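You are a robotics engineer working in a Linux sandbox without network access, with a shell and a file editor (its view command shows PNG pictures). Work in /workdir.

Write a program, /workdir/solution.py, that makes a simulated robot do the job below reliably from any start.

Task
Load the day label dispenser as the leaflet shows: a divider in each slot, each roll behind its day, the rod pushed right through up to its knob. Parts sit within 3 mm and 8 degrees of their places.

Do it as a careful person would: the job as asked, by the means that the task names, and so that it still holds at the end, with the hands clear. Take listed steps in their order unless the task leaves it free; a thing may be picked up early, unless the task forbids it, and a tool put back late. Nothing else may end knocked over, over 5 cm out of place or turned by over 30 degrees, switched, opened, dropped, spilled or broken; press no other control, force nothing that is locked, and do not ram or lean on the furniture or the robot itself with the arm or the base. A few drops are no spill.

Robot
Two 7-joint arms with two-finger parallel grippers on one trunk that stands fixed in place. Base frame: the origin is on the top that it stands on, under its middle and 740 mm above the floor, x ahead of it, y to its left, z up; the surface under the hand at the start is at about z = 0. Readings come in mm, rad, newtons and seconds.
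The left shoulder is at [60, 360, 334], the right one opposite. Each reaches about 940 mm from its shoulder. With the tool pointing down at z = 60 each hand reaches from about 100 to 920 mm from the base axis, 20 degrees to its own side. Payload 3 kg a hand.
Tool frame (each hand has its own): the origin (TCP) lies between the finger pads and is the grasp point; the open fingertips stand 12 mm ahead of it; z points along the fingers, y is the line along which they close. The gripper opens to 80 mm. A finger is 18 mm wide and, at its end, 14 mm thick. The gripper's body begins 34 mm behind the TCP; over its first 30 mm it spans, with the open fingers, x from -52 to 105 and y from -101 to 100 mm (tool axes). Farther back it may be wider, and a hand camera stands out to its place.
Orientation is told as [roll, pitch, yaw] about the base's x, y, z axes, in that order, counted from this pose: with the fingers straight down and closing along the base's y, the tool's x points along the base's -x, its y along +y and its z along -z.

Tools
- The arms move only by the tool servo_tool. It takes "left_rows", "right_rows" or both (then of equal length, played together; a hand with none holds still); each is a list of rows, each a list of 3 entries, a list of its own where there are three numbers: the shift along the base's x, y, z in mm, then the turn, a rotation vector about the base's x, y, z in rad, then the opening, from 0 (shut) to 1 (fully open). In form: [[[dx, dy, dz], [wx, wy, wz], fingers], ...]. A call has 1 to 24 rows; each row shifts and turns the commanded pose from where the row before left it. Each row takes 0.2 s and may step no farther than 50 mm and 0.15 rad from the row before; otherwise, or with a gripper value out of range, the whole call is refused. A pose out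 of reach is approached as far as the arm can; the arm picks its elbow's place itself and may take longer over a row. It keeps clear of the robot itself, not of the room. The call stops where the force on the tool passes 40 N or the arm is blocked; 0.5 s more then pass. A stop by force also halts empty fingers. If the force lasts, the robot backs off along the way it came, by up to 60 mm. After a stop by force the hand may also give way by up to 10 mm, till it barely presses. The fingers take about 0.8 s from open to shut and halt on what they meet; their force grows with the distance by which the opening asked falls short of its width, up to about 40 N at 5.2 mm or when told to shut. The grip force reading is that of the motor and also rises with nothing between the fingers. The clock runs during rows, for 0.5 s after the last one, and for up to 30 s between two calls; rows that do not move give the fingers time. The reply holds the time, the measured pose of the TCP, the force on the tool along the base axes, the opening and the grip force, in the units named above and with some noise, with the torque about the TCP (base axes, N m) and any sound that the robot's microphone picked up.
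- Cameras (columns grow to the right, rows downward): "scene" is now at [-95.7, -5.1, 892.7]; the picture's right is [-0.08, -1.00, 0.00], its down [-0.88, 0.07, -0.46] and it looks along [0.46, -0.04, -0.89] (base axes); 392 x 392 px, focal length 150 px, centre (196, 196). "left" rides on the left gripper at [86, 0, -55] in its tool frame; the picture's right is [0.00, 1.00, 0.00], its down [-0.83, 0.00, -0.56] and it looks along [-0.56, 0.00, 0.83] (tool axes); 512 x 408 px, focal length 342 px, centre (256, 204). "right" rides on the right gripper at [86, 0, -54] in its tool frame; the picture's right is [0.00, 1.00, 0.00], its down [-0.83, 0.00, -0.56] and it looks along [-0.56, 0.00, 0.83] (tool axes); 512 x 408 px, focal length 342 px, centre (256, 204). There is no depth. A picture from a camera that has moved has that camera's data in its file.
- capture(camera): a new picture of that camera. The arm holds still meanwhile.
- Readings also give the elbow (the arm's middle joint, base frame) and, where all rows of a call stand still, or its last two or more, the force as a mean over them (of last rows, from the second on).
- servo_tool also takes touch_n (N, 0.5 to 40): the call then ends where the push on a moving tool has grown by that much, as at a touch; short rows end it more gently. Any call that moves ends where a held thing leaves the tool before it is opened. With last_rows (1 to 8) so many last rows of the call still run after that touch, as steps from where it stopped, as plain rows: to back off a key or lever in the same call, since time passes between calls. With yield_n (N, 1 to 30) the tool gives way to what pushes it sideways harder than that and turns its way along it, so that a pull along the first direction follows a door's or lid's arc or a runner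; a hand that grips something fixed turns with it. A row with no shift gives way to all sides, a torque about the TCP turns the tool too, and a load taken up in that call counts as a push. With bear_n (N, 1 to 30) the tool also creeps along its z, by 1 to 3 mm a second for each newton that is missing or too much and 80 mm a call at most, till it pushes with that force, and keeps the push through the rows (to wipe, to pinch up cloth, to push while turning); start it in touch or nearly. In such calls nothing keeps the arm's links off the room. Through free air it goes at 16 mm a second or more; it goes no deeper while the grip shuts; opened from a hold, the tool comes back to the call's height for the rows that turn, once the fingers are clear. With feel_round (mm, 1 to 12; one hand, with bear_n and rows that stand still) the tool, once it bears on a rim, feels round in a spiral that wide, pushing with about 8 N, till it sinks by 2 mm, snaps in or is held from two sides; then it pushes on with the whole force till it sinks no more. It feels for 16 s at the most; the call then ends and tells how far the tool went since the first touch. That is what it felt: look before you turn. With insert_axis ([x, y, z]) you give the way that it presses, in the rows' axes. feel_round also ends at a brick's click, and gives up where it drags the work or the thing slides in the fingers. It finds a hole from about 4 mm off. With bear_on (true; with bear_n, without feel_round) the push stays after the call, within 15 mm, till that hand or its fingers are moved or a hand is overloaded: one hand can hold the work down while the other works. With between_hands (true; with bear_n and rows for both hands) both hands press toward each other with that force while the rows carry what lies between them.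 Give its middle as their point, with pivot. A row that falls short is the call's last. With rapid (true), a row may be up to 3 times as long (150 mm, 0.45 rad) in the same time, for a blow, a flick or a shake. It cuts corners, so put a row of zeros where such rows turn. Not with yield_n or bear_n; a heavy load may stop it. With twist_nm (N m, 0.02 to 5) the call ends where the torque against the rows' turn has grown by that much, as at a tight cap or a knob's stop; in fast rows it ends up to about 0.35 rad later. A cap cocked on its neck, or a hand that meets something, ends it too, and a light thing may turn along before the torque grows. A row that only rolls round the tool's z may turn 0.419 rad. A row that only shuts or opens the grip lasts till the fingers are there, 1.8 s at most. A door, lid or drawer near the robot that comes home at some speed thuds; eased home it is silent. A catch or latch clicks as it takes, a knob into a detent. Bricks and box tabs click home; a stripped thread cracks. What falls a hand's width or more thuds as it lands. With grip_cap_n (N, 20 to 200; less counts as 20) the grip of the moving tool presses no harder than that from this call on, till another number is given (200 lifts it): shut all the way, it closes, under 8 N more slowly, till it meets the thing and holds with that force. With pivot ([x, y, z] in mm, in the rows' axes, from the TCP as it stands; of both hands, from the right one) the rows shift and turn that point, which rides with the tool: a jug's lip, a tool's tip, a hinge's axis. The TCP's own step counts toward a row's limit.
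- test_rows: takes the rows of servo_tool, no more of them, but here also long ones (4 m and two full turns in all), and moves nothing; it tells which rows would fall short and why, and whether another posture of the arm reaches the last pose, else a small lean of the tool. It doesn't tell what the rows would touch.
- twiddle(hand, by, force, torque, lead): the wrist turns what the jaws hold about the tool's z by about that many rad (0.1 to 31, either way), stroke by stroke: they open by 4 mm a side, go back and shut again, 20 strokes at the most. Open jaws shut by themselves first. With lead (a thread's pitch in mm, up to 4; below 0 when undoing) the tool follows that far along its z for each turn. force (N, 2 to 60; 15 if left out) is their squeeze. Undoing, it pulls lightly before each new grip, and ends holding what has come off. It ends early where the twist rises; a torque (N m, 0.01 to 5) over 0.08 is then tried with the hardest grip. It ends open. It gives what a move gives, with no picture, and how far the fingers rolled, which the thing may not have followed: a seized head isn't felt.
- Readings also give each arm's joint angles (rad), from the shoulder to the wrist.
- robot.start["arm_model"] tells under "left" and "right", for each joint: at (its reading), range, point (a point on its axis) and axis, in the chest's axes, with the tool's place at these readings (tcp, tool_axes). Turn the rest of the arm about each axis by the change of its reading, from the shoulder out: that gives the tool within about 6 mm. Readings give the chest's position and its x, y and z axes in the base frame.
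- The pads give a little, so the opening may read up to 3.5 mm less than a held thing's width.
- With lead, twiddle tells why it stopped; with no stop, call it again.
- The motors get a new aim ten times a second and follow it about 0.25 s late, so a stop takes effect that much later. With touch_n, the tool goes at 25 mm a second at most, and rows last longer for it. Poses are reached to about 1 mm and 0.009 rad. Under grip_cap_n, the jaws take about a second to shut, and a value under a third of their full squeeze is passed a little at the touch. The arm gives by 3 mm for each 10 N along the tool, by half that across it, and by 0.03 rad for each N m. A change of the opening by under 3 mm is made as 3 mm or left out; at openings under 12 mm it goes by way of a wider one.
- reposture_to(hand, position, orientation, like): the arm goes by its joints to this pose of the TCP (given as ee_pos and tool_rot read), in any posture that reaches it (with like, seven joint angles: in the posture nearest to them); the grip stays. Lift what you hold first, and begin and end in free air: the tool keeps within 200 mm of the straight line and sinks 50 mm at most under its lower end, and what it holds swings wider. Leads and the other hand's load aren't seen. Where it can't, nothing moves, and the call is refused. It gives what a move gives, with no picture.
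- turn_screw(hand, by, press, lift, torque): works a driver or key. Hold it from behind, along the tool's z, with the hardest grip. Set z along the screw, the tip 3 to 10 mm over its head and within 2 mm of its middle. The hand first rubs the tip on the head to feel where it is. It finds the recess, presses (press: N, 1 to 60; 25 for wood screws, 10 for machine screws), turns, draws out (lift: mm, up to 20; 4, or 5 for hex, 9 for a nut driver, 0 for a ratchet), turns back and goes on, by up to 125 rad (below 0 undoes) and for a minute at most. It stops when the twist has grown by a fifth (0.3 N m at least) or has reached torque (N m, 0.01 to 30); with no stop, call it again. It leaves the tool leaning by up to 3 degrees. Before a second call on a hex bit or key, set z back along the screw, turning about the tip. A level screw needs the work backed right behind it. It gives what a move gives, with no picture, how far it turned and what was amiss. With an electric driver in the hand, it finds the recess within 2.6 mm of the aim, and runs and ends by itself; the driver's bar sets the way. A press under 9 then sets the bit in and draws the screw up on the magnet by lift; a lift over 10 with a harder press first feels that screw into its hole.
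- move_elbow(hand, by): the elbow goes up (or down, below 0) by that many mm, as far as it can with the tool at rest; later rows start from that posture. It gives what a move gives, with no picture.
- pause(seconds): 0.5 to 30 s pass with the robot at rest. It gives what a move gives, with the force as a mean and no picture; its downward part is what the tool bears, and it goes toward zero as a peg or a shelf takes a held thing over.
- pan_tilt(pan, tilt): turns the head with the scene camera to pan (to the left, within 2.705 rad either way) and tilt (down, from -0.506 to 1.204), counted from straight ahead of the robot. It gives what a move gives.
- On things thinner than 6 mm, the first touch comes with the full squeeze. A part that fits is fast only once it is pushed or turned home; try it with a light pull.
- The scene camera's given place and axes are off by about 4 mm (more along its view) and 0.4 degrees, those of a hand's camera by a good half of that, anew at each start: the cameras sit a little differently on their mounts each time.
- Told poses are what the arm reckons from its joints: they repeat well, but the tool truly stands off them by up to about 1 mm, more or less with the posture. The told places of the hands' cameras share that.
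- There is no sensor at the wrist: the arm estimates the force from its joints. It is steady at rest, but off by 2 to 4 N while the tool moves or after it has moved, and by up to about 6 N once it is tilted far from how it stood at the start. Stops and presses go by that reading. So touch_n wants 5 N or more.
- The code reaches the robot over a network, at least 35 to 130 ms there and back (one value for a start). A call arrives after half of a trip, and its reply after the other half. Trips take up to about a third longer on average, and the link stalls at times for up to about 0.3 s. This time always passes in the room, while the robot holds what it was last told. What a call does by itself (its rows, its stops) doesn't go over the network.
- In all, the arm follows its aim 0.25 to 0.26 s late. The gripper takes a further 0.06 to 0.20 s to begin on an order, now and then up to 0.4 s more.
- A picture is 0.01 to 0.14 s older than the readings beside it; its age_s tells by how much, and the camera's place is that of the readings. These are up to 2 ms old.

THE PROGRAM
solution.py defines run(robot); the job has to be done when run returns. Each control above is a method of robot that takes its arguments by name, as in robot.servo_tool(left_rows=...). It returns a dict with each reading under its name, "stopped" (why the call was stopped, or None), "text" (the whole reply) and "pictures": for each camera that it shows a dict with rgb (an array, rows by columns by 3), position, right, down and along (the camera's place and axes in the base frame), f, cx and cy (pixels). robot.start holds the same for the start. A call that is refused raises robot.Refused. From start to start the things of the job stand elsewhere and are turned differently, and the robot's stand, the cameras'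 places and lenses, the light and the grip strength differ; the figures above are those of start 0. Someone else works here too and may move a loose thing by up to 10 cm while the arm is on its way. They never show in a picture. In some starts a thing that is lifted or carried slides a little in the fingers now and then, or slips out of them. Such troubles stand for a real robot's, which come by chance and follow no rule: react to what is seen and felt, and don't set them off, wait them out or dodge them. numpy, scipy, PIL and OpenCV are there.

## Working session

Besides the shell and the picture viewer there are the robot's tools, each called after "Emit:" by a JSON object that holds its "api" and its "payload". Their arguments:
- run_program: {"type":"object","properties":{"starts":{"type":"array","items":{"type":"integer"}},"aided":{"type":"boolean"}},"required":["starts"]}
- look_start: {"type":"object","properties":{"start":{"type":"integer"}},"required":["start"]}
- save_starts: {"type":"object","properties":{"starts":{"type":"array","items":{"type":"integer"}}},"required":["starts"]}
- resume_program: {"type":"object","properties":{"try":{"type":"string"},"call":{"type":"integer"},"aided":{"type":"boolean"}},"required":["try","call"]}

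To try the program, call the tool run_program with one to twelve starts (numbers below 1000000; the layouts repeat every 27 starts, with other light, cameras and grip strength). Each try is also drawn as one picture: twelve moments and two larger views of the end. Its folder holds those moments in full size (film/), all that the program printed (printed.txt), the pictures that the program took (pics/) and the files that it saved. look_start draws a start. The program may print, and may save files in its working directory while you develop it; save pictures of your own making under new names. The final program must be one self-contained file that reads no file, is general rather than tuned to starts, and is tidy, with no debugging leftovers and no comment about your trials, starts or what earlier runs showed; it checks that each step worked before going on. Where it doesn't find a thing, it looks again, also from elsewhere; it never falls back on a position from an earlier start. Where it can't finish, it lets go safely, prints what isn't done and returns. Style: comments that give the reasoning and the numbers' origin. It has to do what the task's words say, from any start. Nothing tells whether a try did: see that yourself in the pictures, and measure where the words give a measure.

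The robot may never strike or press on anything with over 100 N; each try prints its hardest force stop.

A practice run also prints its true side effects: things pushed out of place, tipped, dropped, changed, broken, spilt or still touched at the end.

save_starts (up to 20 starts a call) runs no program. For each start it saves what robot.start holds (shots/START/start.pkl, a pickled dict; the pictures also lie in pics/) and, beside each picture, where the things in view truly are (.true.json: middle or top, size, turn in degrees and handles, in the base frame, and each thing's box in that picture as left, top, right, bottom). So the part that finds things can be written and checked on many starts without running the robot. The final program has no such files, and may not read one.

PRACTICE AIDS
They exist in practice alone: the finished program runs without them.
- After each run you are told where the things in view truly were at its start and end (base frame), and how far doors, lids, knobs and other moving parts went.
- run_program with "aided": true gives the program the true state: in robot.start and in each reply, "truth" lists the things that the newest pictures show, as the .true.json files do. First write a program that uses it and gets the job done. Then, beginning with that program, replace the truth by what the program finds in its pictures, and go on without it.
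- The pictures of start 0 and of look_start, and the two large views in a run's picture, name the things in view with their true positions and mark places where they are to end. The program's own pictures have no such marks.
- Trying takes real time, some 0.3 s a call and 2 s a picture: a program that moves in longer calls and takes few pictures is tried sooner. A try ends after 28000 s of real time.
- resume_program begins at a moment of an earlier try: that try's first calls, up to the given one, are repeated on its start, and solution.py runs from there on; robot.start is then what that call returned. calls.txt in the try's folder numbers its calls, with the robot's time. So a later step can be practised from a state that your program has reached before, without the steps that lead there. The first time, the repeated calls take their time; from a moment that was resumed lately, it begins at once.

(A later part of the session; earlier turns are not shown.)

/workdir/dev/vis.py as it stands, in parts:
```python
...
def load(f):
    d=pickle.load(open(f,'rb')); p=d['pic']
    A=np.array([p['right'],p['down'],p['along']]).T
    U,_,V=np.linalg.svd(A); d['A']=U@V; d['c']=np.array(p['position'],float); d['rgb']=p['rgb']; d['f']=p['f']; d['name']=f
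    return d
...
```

```bash
cd /workdir; cat dev/vis.py dev/m2.py dev/pk.py dev/base.py; ls runs/008_start4
```

```text
import numpy; numpy.set_printoptions(suppress=True,linewidth=200)
import numpy as np, pickle, cv2, glob
from scipy.spatial.transform import Rotation as Rot
from scipy.optimize import least_squares
from scipy.ndimage import map_coordinates, gaussian_filter
from PIL import Image, ImageDraw
R0 = np.diag([-1.0, 1.0, -1.0])
def rot(rpy): return Rot.from_euler('xyz', rpy).as_matrix() @ R0
def load(f):
    d=pickle.load(open(f,'rb')); p=d['pic']
    A=np.array([p['right'],p['down'],p['along']]).T
    U,_,V=np.linalg.svd(A); d['A']=U@V; d['c']=np.array(p['position'],float); d['rgb']=p['rgb']; d['f']=p['f']; d['name']=f
    return d
def cam(d,he=np.zeros(6)):
    return d['c']+d['A']@he[:3], d['A']@Rot.from_rotvec(he[3:6]).as_matrix()
def proj(P,c,A,f=341.9):
    q=(np.asarray(P,float)-c)@A
    return np.stack([256-.5+f*q[...,0]/q[...,2],204-.5+f*q[...,1]/q[...,2]],-1)
def ray(uv,c,A,f=341.9):
    uv=np.asarray(uv,float)
    v=np.stack([(uv[...,0]-255.5)/f,(uv[...,1]-203.5)/f,np.ones(uv.shape[:-1])],-1)@A.T
    return v/np.linalg.norm(v,axis=-1,keepdims=True)
def Rz(a): return Rot.from_euler('z',a).as_matrix()
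def ortho(d,c,A,O,U,V,ru,rv,s):
    u=np.arange(ru[0],ru[1],1/s);v=np.arange(rv[0],rv[1],1/s)
    P=np.asarray(O,float)+u[None,:,None]*np.asarray(U,float)+v[:,None,None]*np.asarray(V,float)
    uv=proj(P,c,A).astype(np.float32)
    return cv2.remap(d['rgb'],uv[...,0],uv[...,1],cv2.INTER_CUBIC)
def find_edges(img,uv,nrm,reach,sign=None):
    """strongest colour step along the normal"""
    s=np.arange(-reach-1,reach+1.01,0.5)
    X=uv[:,None,:]+s[None,:,None]*nrm[:,None,:]
    t=np.stack([-nrm[:,1],nrm[:,0]],1)
    prof=0
    for o in(-1.5,0,1.5):
        Y=(X+o*t[:,None,:]).astype(np.float32)
        prof=prof+cv2.remap(img,Y[...,0],Y[...,1],cv2.INTER_LINEAR)/3
    g=prof[:,2:]-prof[:,:-2]
    if sign is None: g=np.linalg.norm(g,axis=2)
    else: g=(g*np.asarray(sign)[:,None,:]).sum(2)
    s=s[1:-1]
    k=np.argmax(g[:,1:-1],1)+1;i=np.arange(len(k))
    a,b,c=g[i,k-1],g[i,k],g[i,k+1]
    off=s[k]+0.5*np.clip(0.5*(a-c)/np.minimum(a-2*b+c,-1e-6),-1,1)
    ok=(b>=a)&(b>=c)&(X[:,:,0].min(1)>2)&(X[:,:,0].max(1)<509)&(X[:,:,1].min(1)>2)&(X[:,:,1].max(1)<405)
    return off,b*ok
def fingers(uv):
    return (uv[:,1]>290)&((uv[:,0]<145)|(uv[:,0]>368))
import sys; sys.path.insert(0,'dev')
from vis import *
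ds=[load(f) for f in sorted(glob.glob(sys.argv[1]+'/d*.pkl'))]
D0=[float(a) for a in sys.argv[2:5]]
for d in ds:
    d['g']=cv2.GaussianBlur(d['rgb'].astype(np.float32),(0,0),0.7)
COL=np.array([[30,70,170],[215,185,25],[175,35,35],[100,60,40],[35,115,50],[205,100,25]],float)
COL-=COL.mean(1,keepdims=True);COL/=np.linalg.norm(COL,axis=1,keepdims=True)
def model(m):
    p,w,x0,z0,x1,z1,xs,zs,ws=m
    P=[];T=[];N=[];S=[]
    up=np.array([x1-x0,0,z1-z0]);up=up/np.linalg.norm(up)
    for k in range(6):
        y=(3-k)*p
        for f in np.linspace(.15,.85,5):
            for s in(-1,1): P.append([x0+(x1-x0)*f,y+s*w/2,z0+(z1-z0)*f]);T.append(up);N.append([0,-s,0])
            P.append([x0,y+(f-.5)*w,z0]);T.append([0,1,0]);N.append(up)
            P.append([x1,y+(f-.5)*w,z1]);T.append([0,1,0]);N.append(-up)
            S+=[COL[k]]*4
    return np.array(P),np.array(T),np.array(N),np.array(S)
x=np.r_[np.zeros(6),D0[0],D0[1],np.radians(D0[2]),32.5,30.5,-50,12,-32.5,32,0,0,0]
def world(x): 
    P,T,N,S=model(x[9:18]);R=Rz(x[8]);return P@R.T+[x[6],x[7],0],T@R.T,N@R.T,S
for it,reach in enumerate([6,5,4,3,3,2,2,2]):
    P,T,N,S=world(x);obs=[]
    for d in ds:
        c,A=cam(d,x[:6]);uv=proj(P,c,A);t=proj(P+T,c,A)-uv;t/=np.linalg.norm(t,axis=1,keepdims=True);n=np.c_[-t[:,1],t[:,0]]
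        n*=np.sign(((proj(P+N,c,A)-uv)*n).sum(1))[:,None]
        off,st=find_edges(d['g'],uv,n,reach,S); ok=(st>4)&~fingers(uv)
        obs.append((ok,(uv+off[:,None]*n)[ok],n[ok]))
    def res(x):
        P=world(x)[0]
        return np.concatenate([((proj(P[ok],*cam(d,x[:6]))-q)*n).sum(1) for d,(ok,q,n) in zip(ds,obs)]+[x[15:18],[x[6]-D0[0]]])
    r=least_squares(res,x,loss='soft_l1',f_scale=.5,x_scale='jac');x=r.x
    print(it,np.round(x,4),np.median(abs(r.fun)),r.fun.std())
P=world(x)[0]
for d,(ok,q,n) in zip(ds,obs):
    rr=((proj(P[ok],*cam(d,x[:6]))-q)*n).sum(1)
    f=lambda e:((proj(P[ok]+e,*cam(d,x[:6]))-q)*n).sum(1)
    r=least_squares(f,[0,0,0],loss='soft_l1',f_scale=.5)
    print(d['name'],ok.sum(),np.round(np.median(abs(rr)),2),np.round(r.x,2),np.round(np.median(abs(r.fun)),2))
np.save(sys.argv[1]+'/x.npy',x)
tiles=[]
for i in (0,2,4,7):
    d=ds[i];ok,q,n=obs[i];S=3
    im=cv2.resize(d['rgb'],None,fx=S,fy=S,interpolation=cv2.INTER_CUBIC)
    for p in proj(P,*cam(d,x[:6])): cv2.circle(im,tuple(np.round((p+.5)*S-.5).astype(int)),1,(0,255,255),-1)
    for p in q: cv2.circle(im,tuple(np.round((p+.5)*S-.5).astype(int)),1,(255,0,255),-1)
    tiles.append(im[::-1,::-1])
Image.fromarray(np.vstack([tiles[1][750:1100],tiles[2][800:1150],tiles[0][750:1100]])).save('/tmp/a.png')
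import sys,pickle,os
from PIL import Image, ImageDraw
def mont(files,out,cols=2,scale=2,rot=True):
    ims=[Image.fromarray(pickle.load(open(f,'rb'))['pic']['rgb']) for f in files]
    ims=[(m.rotate(180) if rot else m).resize((int(m.width*scale),int(m.height*scale)),Image.LANCZOS) for m in ims]
    w=max(m.width for m in ims);h=max(m.height for m in ims)
    W=Image.new('RGB',(w*cols,h*((len(ims)+cols-1)//cols)))
    for i,m in enumerate(ims):
        ImageDraw.Draw(m).text((4,4),files[i].split('/')[-1],fill=(255,255,0))
        W.paste(m,((i%cols)*w,(i//cols)*h))
    W.save(out)
if __name__=='__main__':
    mont(sys.argv[5:],sys.argv[1],int(sys.argv[2]),float(sys.argv[3]),sys.argv[4]=='r')
import numpy as np, json, pickle
from scipy.spatial.transform import Rotation as Rot
R0 = np.diag([-1.0, 1.0, -1.0])
def rot(rpy):
    return Rot.from_euler('xyz', rpy).as_matrix() @ R0
class Bot:
    def __init__(s, robot):
        s.r = robot; s.last = robot.start; s.open = {'left':1.0,'right':1.0}; s.n=0
    def pos(s,h): return np.array(s.last[h+'_ee_pos'],float)
    def R(s,h): return rot(s.last[h+'_tool_rot'])
    def rows(s,h,p,R,op,n=None,step=45,ang=0.14):
        d=np.array(p,float)-s.pos(h); w=Rot.from_matrix(R@s.R(h).T).as_rotvec()
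        if n is None: n=int(max(1,np.ceil(np.linalg.norm(d)/step),np.ceil(np.linalg.norm(w)/ang)))
        return [[(d/n).tolist(),(w/n).tolist(),op]]*n
    def move(s,h,p,R=None,op=None,step=45,**kw):
        if R is None: R=s.R(h)
        if op is None: op=s.open[h]
        s.open[h]=op
        rows=s.rows(h,p,R,op,step=step)
        for i in range(0,len(rows),24):
            s.last=s.r.servo_tool(**{h+'_rows':rows[i:i+24]},**kw)
            if s.last['stopped']: print('STOP',s.last['stopped']); break
        print(h,'to',np.round(p,1),'got',s.pos(h),s.last[h+'_tool_rot'],'F',s.last[h+'_force'],'w',s.last[h+'_gripper_width'],'q',s.last[h+'_joint angles'])
        return s.last
    def cap(s,c,name=None):
        r=s.r.capture(camera=c)
        p=r['pictures'][c]
        if name:
            pickle.dump({'pic':p,'truth':r.get('truth'),'hand':c,'read':{k:v for k,v in s.last.items() if k not in('pictures','truth')}},open(name+'.pkl','wb'))
        return r

CAM=np.array([85.5,0,-55.0]); ALONG=np.array([-0.562,0,0.827])
def view(target,dist,pitch,yaw,roll=0):
    R=Rot.from_euler('z',yaw).as_matrix()@Rot.from_euler('y',pitch).as_matrix()@Rot.from_euler('x',roll).as_matrix()@R0
    a=np.array([-0.42,0,0.907])
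    return np.array(target,float)-R@(CAM+a*dist),R
calls.txt
dv0.pkl
dv1.pkl
dv2.pkl
dv3.pkl
dv4.pkl
dv5.pkl
end.pkl
film
film.png
ov.pkl
ovl.pkl
pics
printed.txt
rl0.pkl
rl1.pkl
rl2.pkl
rl3.pkl
rl4.pkl
rl5.pkl
rl6.pkl
rod0.pkl
rod1.pkl
rod2.pkl
rod3.pkl
rod4.pkl
rod5.pkl
rod6.pkl
rod7.pkl
solution.py
```

```bash
cd /workdir; R=runs/008_start3; python dev/pk.py /tmp/a.png 3 1.25 r $R/ov.pkl $R/ovl.pkl $R/dv0.pkl $R/dv3.pkl $R/rl0.pkl $R/rl4.pkl $R/lostr5.pkl $R/rod0.pkl $R/end.pkl; R=runs/008_start7; python dev/pk.py /tmp/b.png 3 1.25 r $R/ov.pkl $R/dv5.pkl $R/rl6.pkl $R/rod1.pkl $R/rod2.pkl $R/rod3.pkl $R/rod5.pkl $R/rod6.pkl $R/rod7.pkl
```

```text
(no output)
```

View /tmp/a.png

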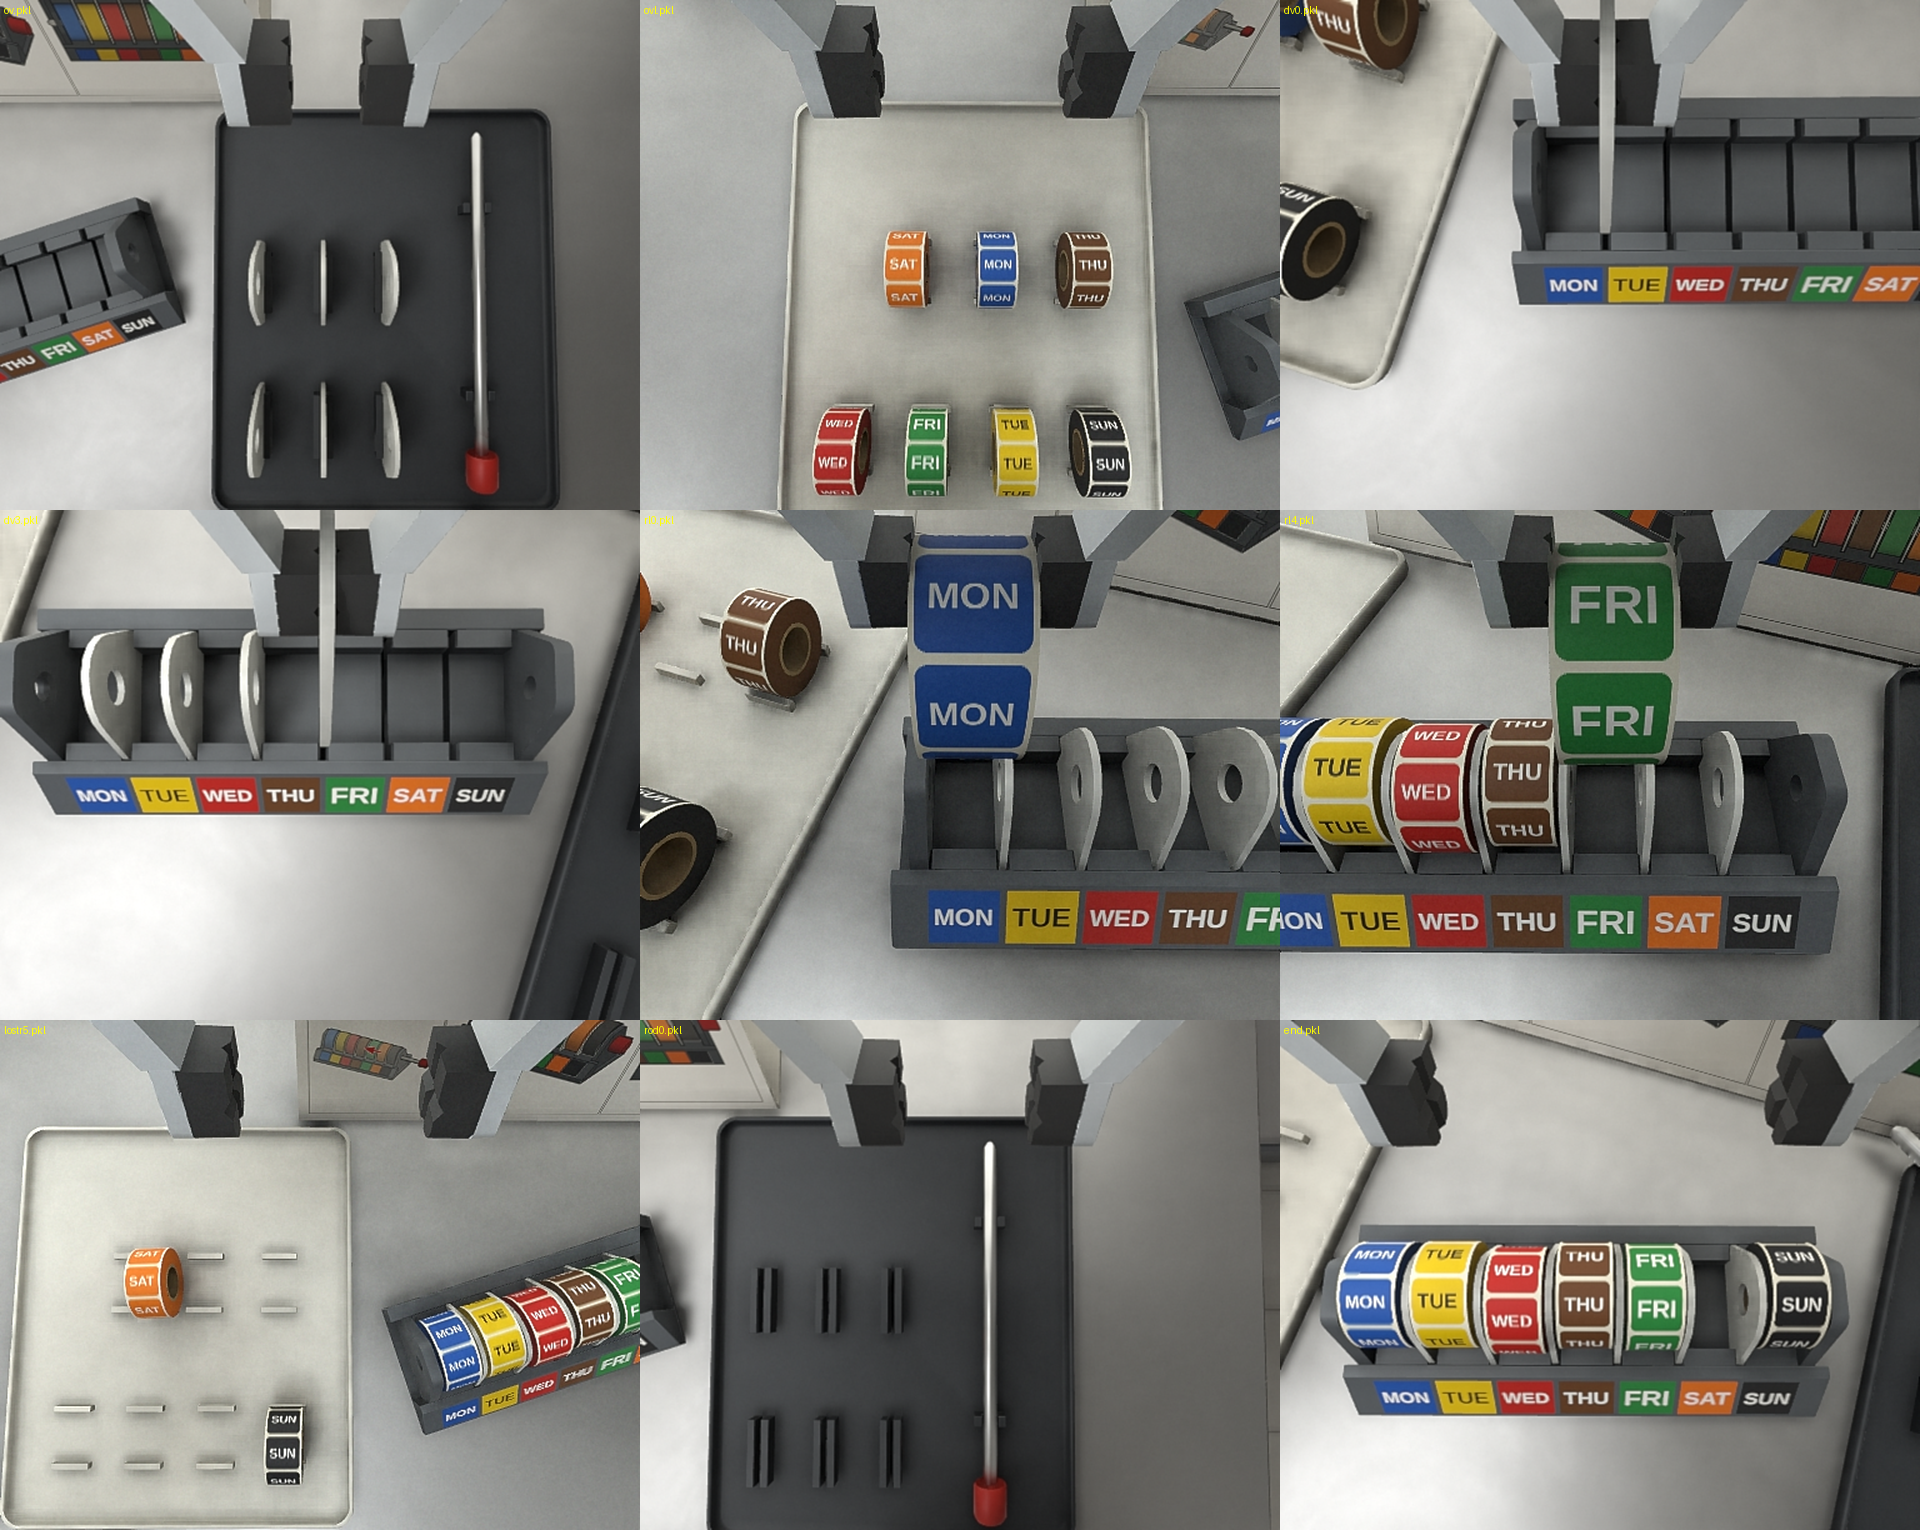

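View /tmp/b.png

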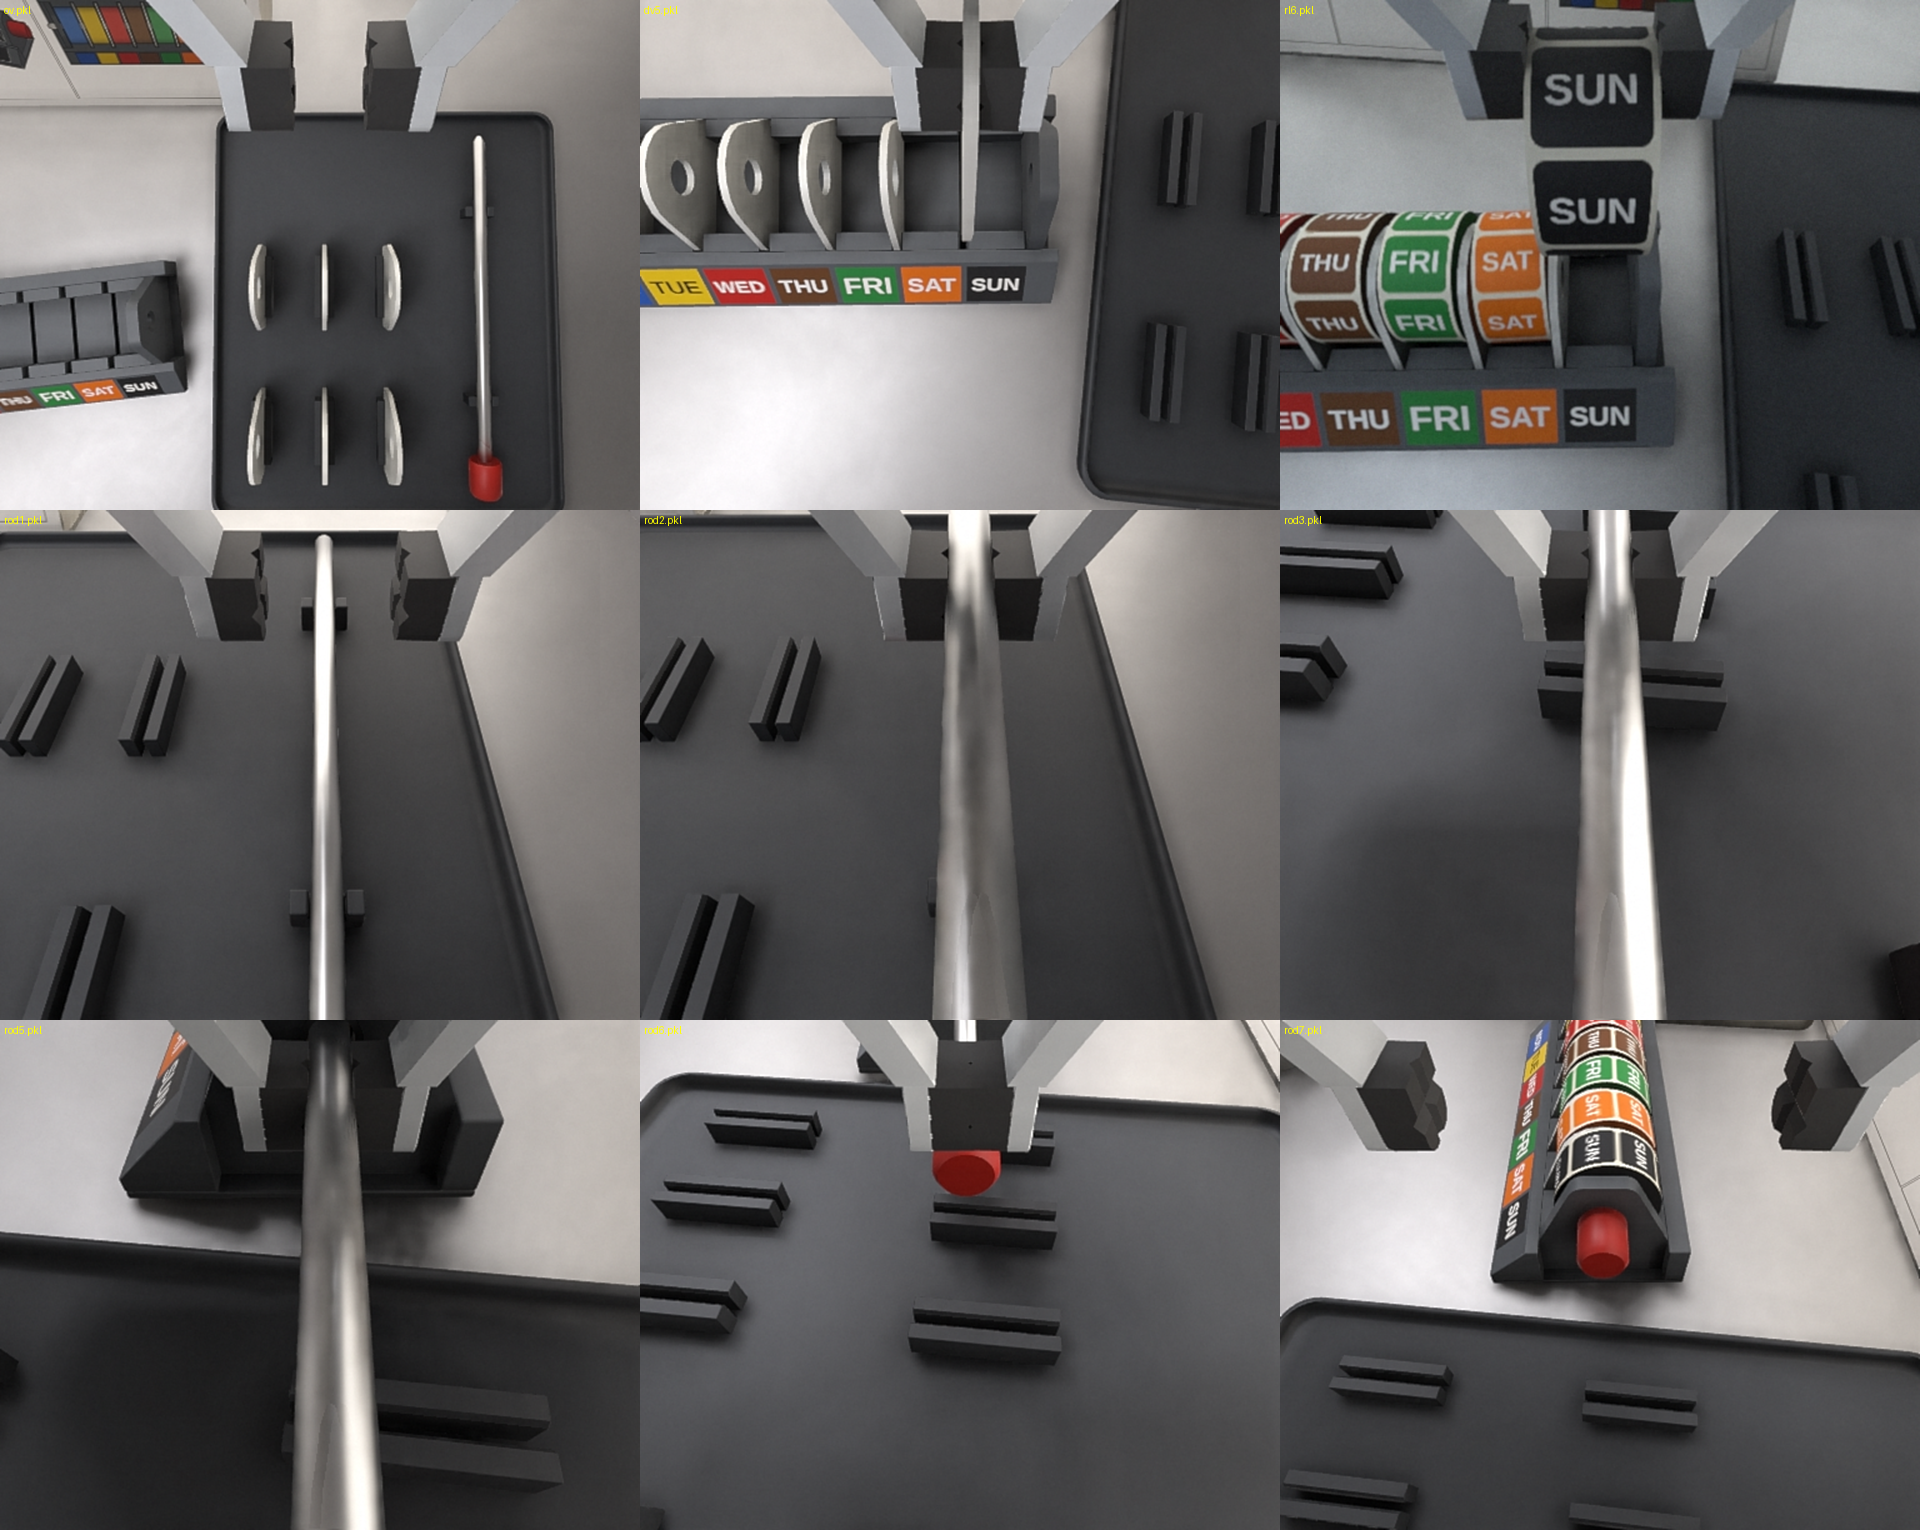

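```bash
cd /workdir; python - <<'E'
import pickle,numpy as np
s=pickle.load(open('shots/0/start.pkl','rb'))
print(s.keys())
import pprint
pprint.pprint(s['arm_model']['right'],width=200)
p=s['pictures']['right']; print({k:v for k,v in p.items() if k!='rgb'})
d=pickle.load(open('runs/008_start3/dv3.pkl','rb')); print(d['read']); print(d['truth'][:3])
E
ls runs/008_start3/pics | head -5; cat runs/008_start3/pics/$(ls runs/008_start3/pics | grep json | head -1); head -c 700 runs/008_start3/calls.txt; grep -h -i "left the tool" runs/008_start3/calls.txt | cut -c1-400
```

```text
dict_keys(['stopped', 'text', 'time_s', 'left_ee_pos', 'left_tool_rot', 'left_force', 'left_ft_torque', 'left_gripper_width', 'left_grip_force', 'left_joint angles', 'left_elbow', 'right_ee_pos', 'right_tool_rot', 'right_force', 'right_ft_torque', 'right_gripper_width', 'right_grip_force', 'right_joint angles', 'right_elbow', 'chest position', 'chest axes', 'head pan, tilt', 'pictures', 'arm_model'])
{'at': [0.03176, -0.05777, 0.00157, 2.35916, -0.00017, 0.84003, 0.03246],
 'axis': [[0.0, 0.0, 1.0], [-0.0317, 0.9995, 0.0], [-0.0578, -0.0018, 0.9983], [-0.0332, 0.9994, -0.0001], [0.7444, 0.0247, -0.6673], [-0.0333, 0.9994, -0.0002], [0.0003, -0.0001, -1.0]],
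 'point': [[60.0, -360.0, 0.0], [60.0, -360.0, 0.0], [41.7, -360.6, 315.5], [124.1, -357.8, 320.3], [464.9, -346.5, 125.5], [464.9, -346.5, 125.5], [552.9, -343.6, 18.5]],
 'range': [[-2.86234, 2.86234], [-1.72788, 1.72788], [-2.86234, 2.86234], [0.10472, 3.03687], [-2.86234, 2.86234], [-0.57596, 3.12414], [-3.64774, 2.07694]],
 'slides': [False, False, False, False, False, False, False],
 'tcp': [552.9, -343.6, -81.5],
 'tool_axes': [[-1.0, -0.0009, -0.0003], [-0.0009, 1.0, -0.0001], [0.0003, -0.0001, -1.0]]}
{'position': array([ 467.3, -344. ,  308. ]), 'right': array([-1.2e-03,  1.0e+00, -1.0e-04]), 'down': array([0.8273, 0.001 , 0.5619]), 'along': array([ 5.619e-01,  6.000e-04, -8.273e-01]), 'f': 341.9, 'cx': 256.0, 'cy': 204.0, 'age_s': 0.045}
{'stopped': None, 'text': "time_s: 79.6\nleft_ee_pos: [420.0, 330.2, 280.1]\nleft_tool_rot: [-0.002, 0.402, 0.003]\nleft_force: [1.4, 0.4, -1.3]\nleft_ft_torque: [-0.1, 0.09, 0.04]\nleft_gripper_width: 80.1\nleft_grip_force: 0.1\nleft_joint angles: [0.19, -0.257, -0.119, 2.445, 0.005, 1.351, 0.084]\nleft_elbow: [60.8, 370.1, 660.1]\nright_ee_pos: [338.0, -102.9, 152.2]\nright_tool_rot: [-0.003, 0.55, 0.311]\nright_force: [3.4, -2.3, 1.0]\nright_ft_torque: [0.36, 0.17, -0.24]\nright_gripper_width: 2.7\nright_grip_force: 44.5\nright_joint angles: [0.337, 0.11, 0.33, 2.424, 0.162, 1.14, 0.255]\nright_elbow: [157.0, -297.9, 640.0]\nright joints allow a turn about the tool's z of: [1.745, -3.84]\nchest position: [0.1, 0.1, 334.1]\nchest axes: [[1.0, 0.0, 0.0], [0.0, 1.0, 0.0], [0.0, 0.0, 1.0]]\nhead pan, tilt: [-0.106, 1.094]", 'time_s': 79.6, 'left_ee_pos': [420.0, 330.2, 280.1], 'left_tool_rot': [-0.002, 0.402, 0.003], 'left_force': [1.4, 0.4, -1.3], 'left_ft_torque': [-0.1, 0.09, 0.04], 'left_gripper_width': 80.1, 'left_grip_force':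 0.1, 'left_joint angles': [0.19, -0.257, -0.119, 2.445, 0.005, 1.351, 0.084], 'left_elbow': [60.8, 370.1, 660.1], 'right_ee_pos': [338.0, -102.9, 152.2], 'right_tool_rot': [-0.003, 0.55, 0.311], 'right_force': [3.4, -2.3, 1.0], 'right_ft_torque': [0.36, 0.17, -0.24], 'right_gripper_width': 2.7, 'right_grip_force': 44.5, 'right_joint angles': [0.337, 0.11, 0.33, 2.424, 0.162, 1.14, 0.255], 'right_elbow': [157.0, -297.9, 640.0], "right joints allow a turn about the tool's z of": [1.745, -3.84], 'chest position': [0.1, 0.1, 334.1], 'chest axes': [[1.0, 0.0, 0.0], [0.0, 1.0, 0.0], [0.0, 0.0, 1.0]], 'head pan, tilt': [-0.106, 1.094]}
[{'name': 'day label dispenser', 'centre': [324.0, -90.0, 33.0], 'size': [260.0, 107.0, 66.0], 'yaw': -72.0, 'tilt': 0, 'foot_top_z': [0.0, 66.0]}, {'name': 'monday label roll', 'centre': [357.0, 198.0, 31.0], 'size': [26.0, 53.0, 53.0], 'yaw': -90.0, 'tilt': 0, 'foot_top_z': [4.0, 57.0]}, {'name': 'tuesday label roll', 'centre': [232.0, 186.0, 31.0], 'size': [26.0, 53.0, 53.0], 'yaw': -90.0, 'tilt': 0, 'foot_top_z': [4.0, 57.0]}]
000_left.json
000_left.png
000_right.json
000_right.png
000_scene.json
{"position": [423.3, 123.9, 377.1], "right": [0.0008, 1.0, 0.0019], "down": [0.8278, -0.0017, 0.5611], "along": [0.5611, 0.0011, -0.8278], "f": 341.9, "cx": 256.0, "cy": 204.0, "age_s": 0.043}1 1.3 s servo_tool
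2 3.0 s servo_tool
3 4.1 s servo_tool
4 5.6 s servo_tool
5 5.7 s capture
6 7.1 s servo_tool
7 7.2 s capture
8 8.0 s servo_tool
9 9.5 s servo_tool
10 10.7 s servo_tool
11 11.9 s servo_tool
12 12.9 s servo_tool
13 14.9 s servo_tool
14 15.0 s capture
15 16.5 s servo_tool
16 18.1 s servo_tool
17 18.9 s servo_tool
18 20.1 s servo_tool
19 21.1 s servo_tool
20 21.9 s servo_tool
21 22.8 s servo_tool
22 25.0 s servo_tool
23 26.0 s servo_tool
24 27.0 s servo_tool
25 30.0 s servo_tool
26 30.1 s capture
27 31.0 s servo_tool
28 32.4 s servo_tool
29 33.4 s servo_tool
30 34.8 s servo_tool
31 35.9 s servo_tool
32 38.7 s servo_tool
33 38.8 s capture
34 41.0 s servo_tool
35 43.4 s servo_too
```

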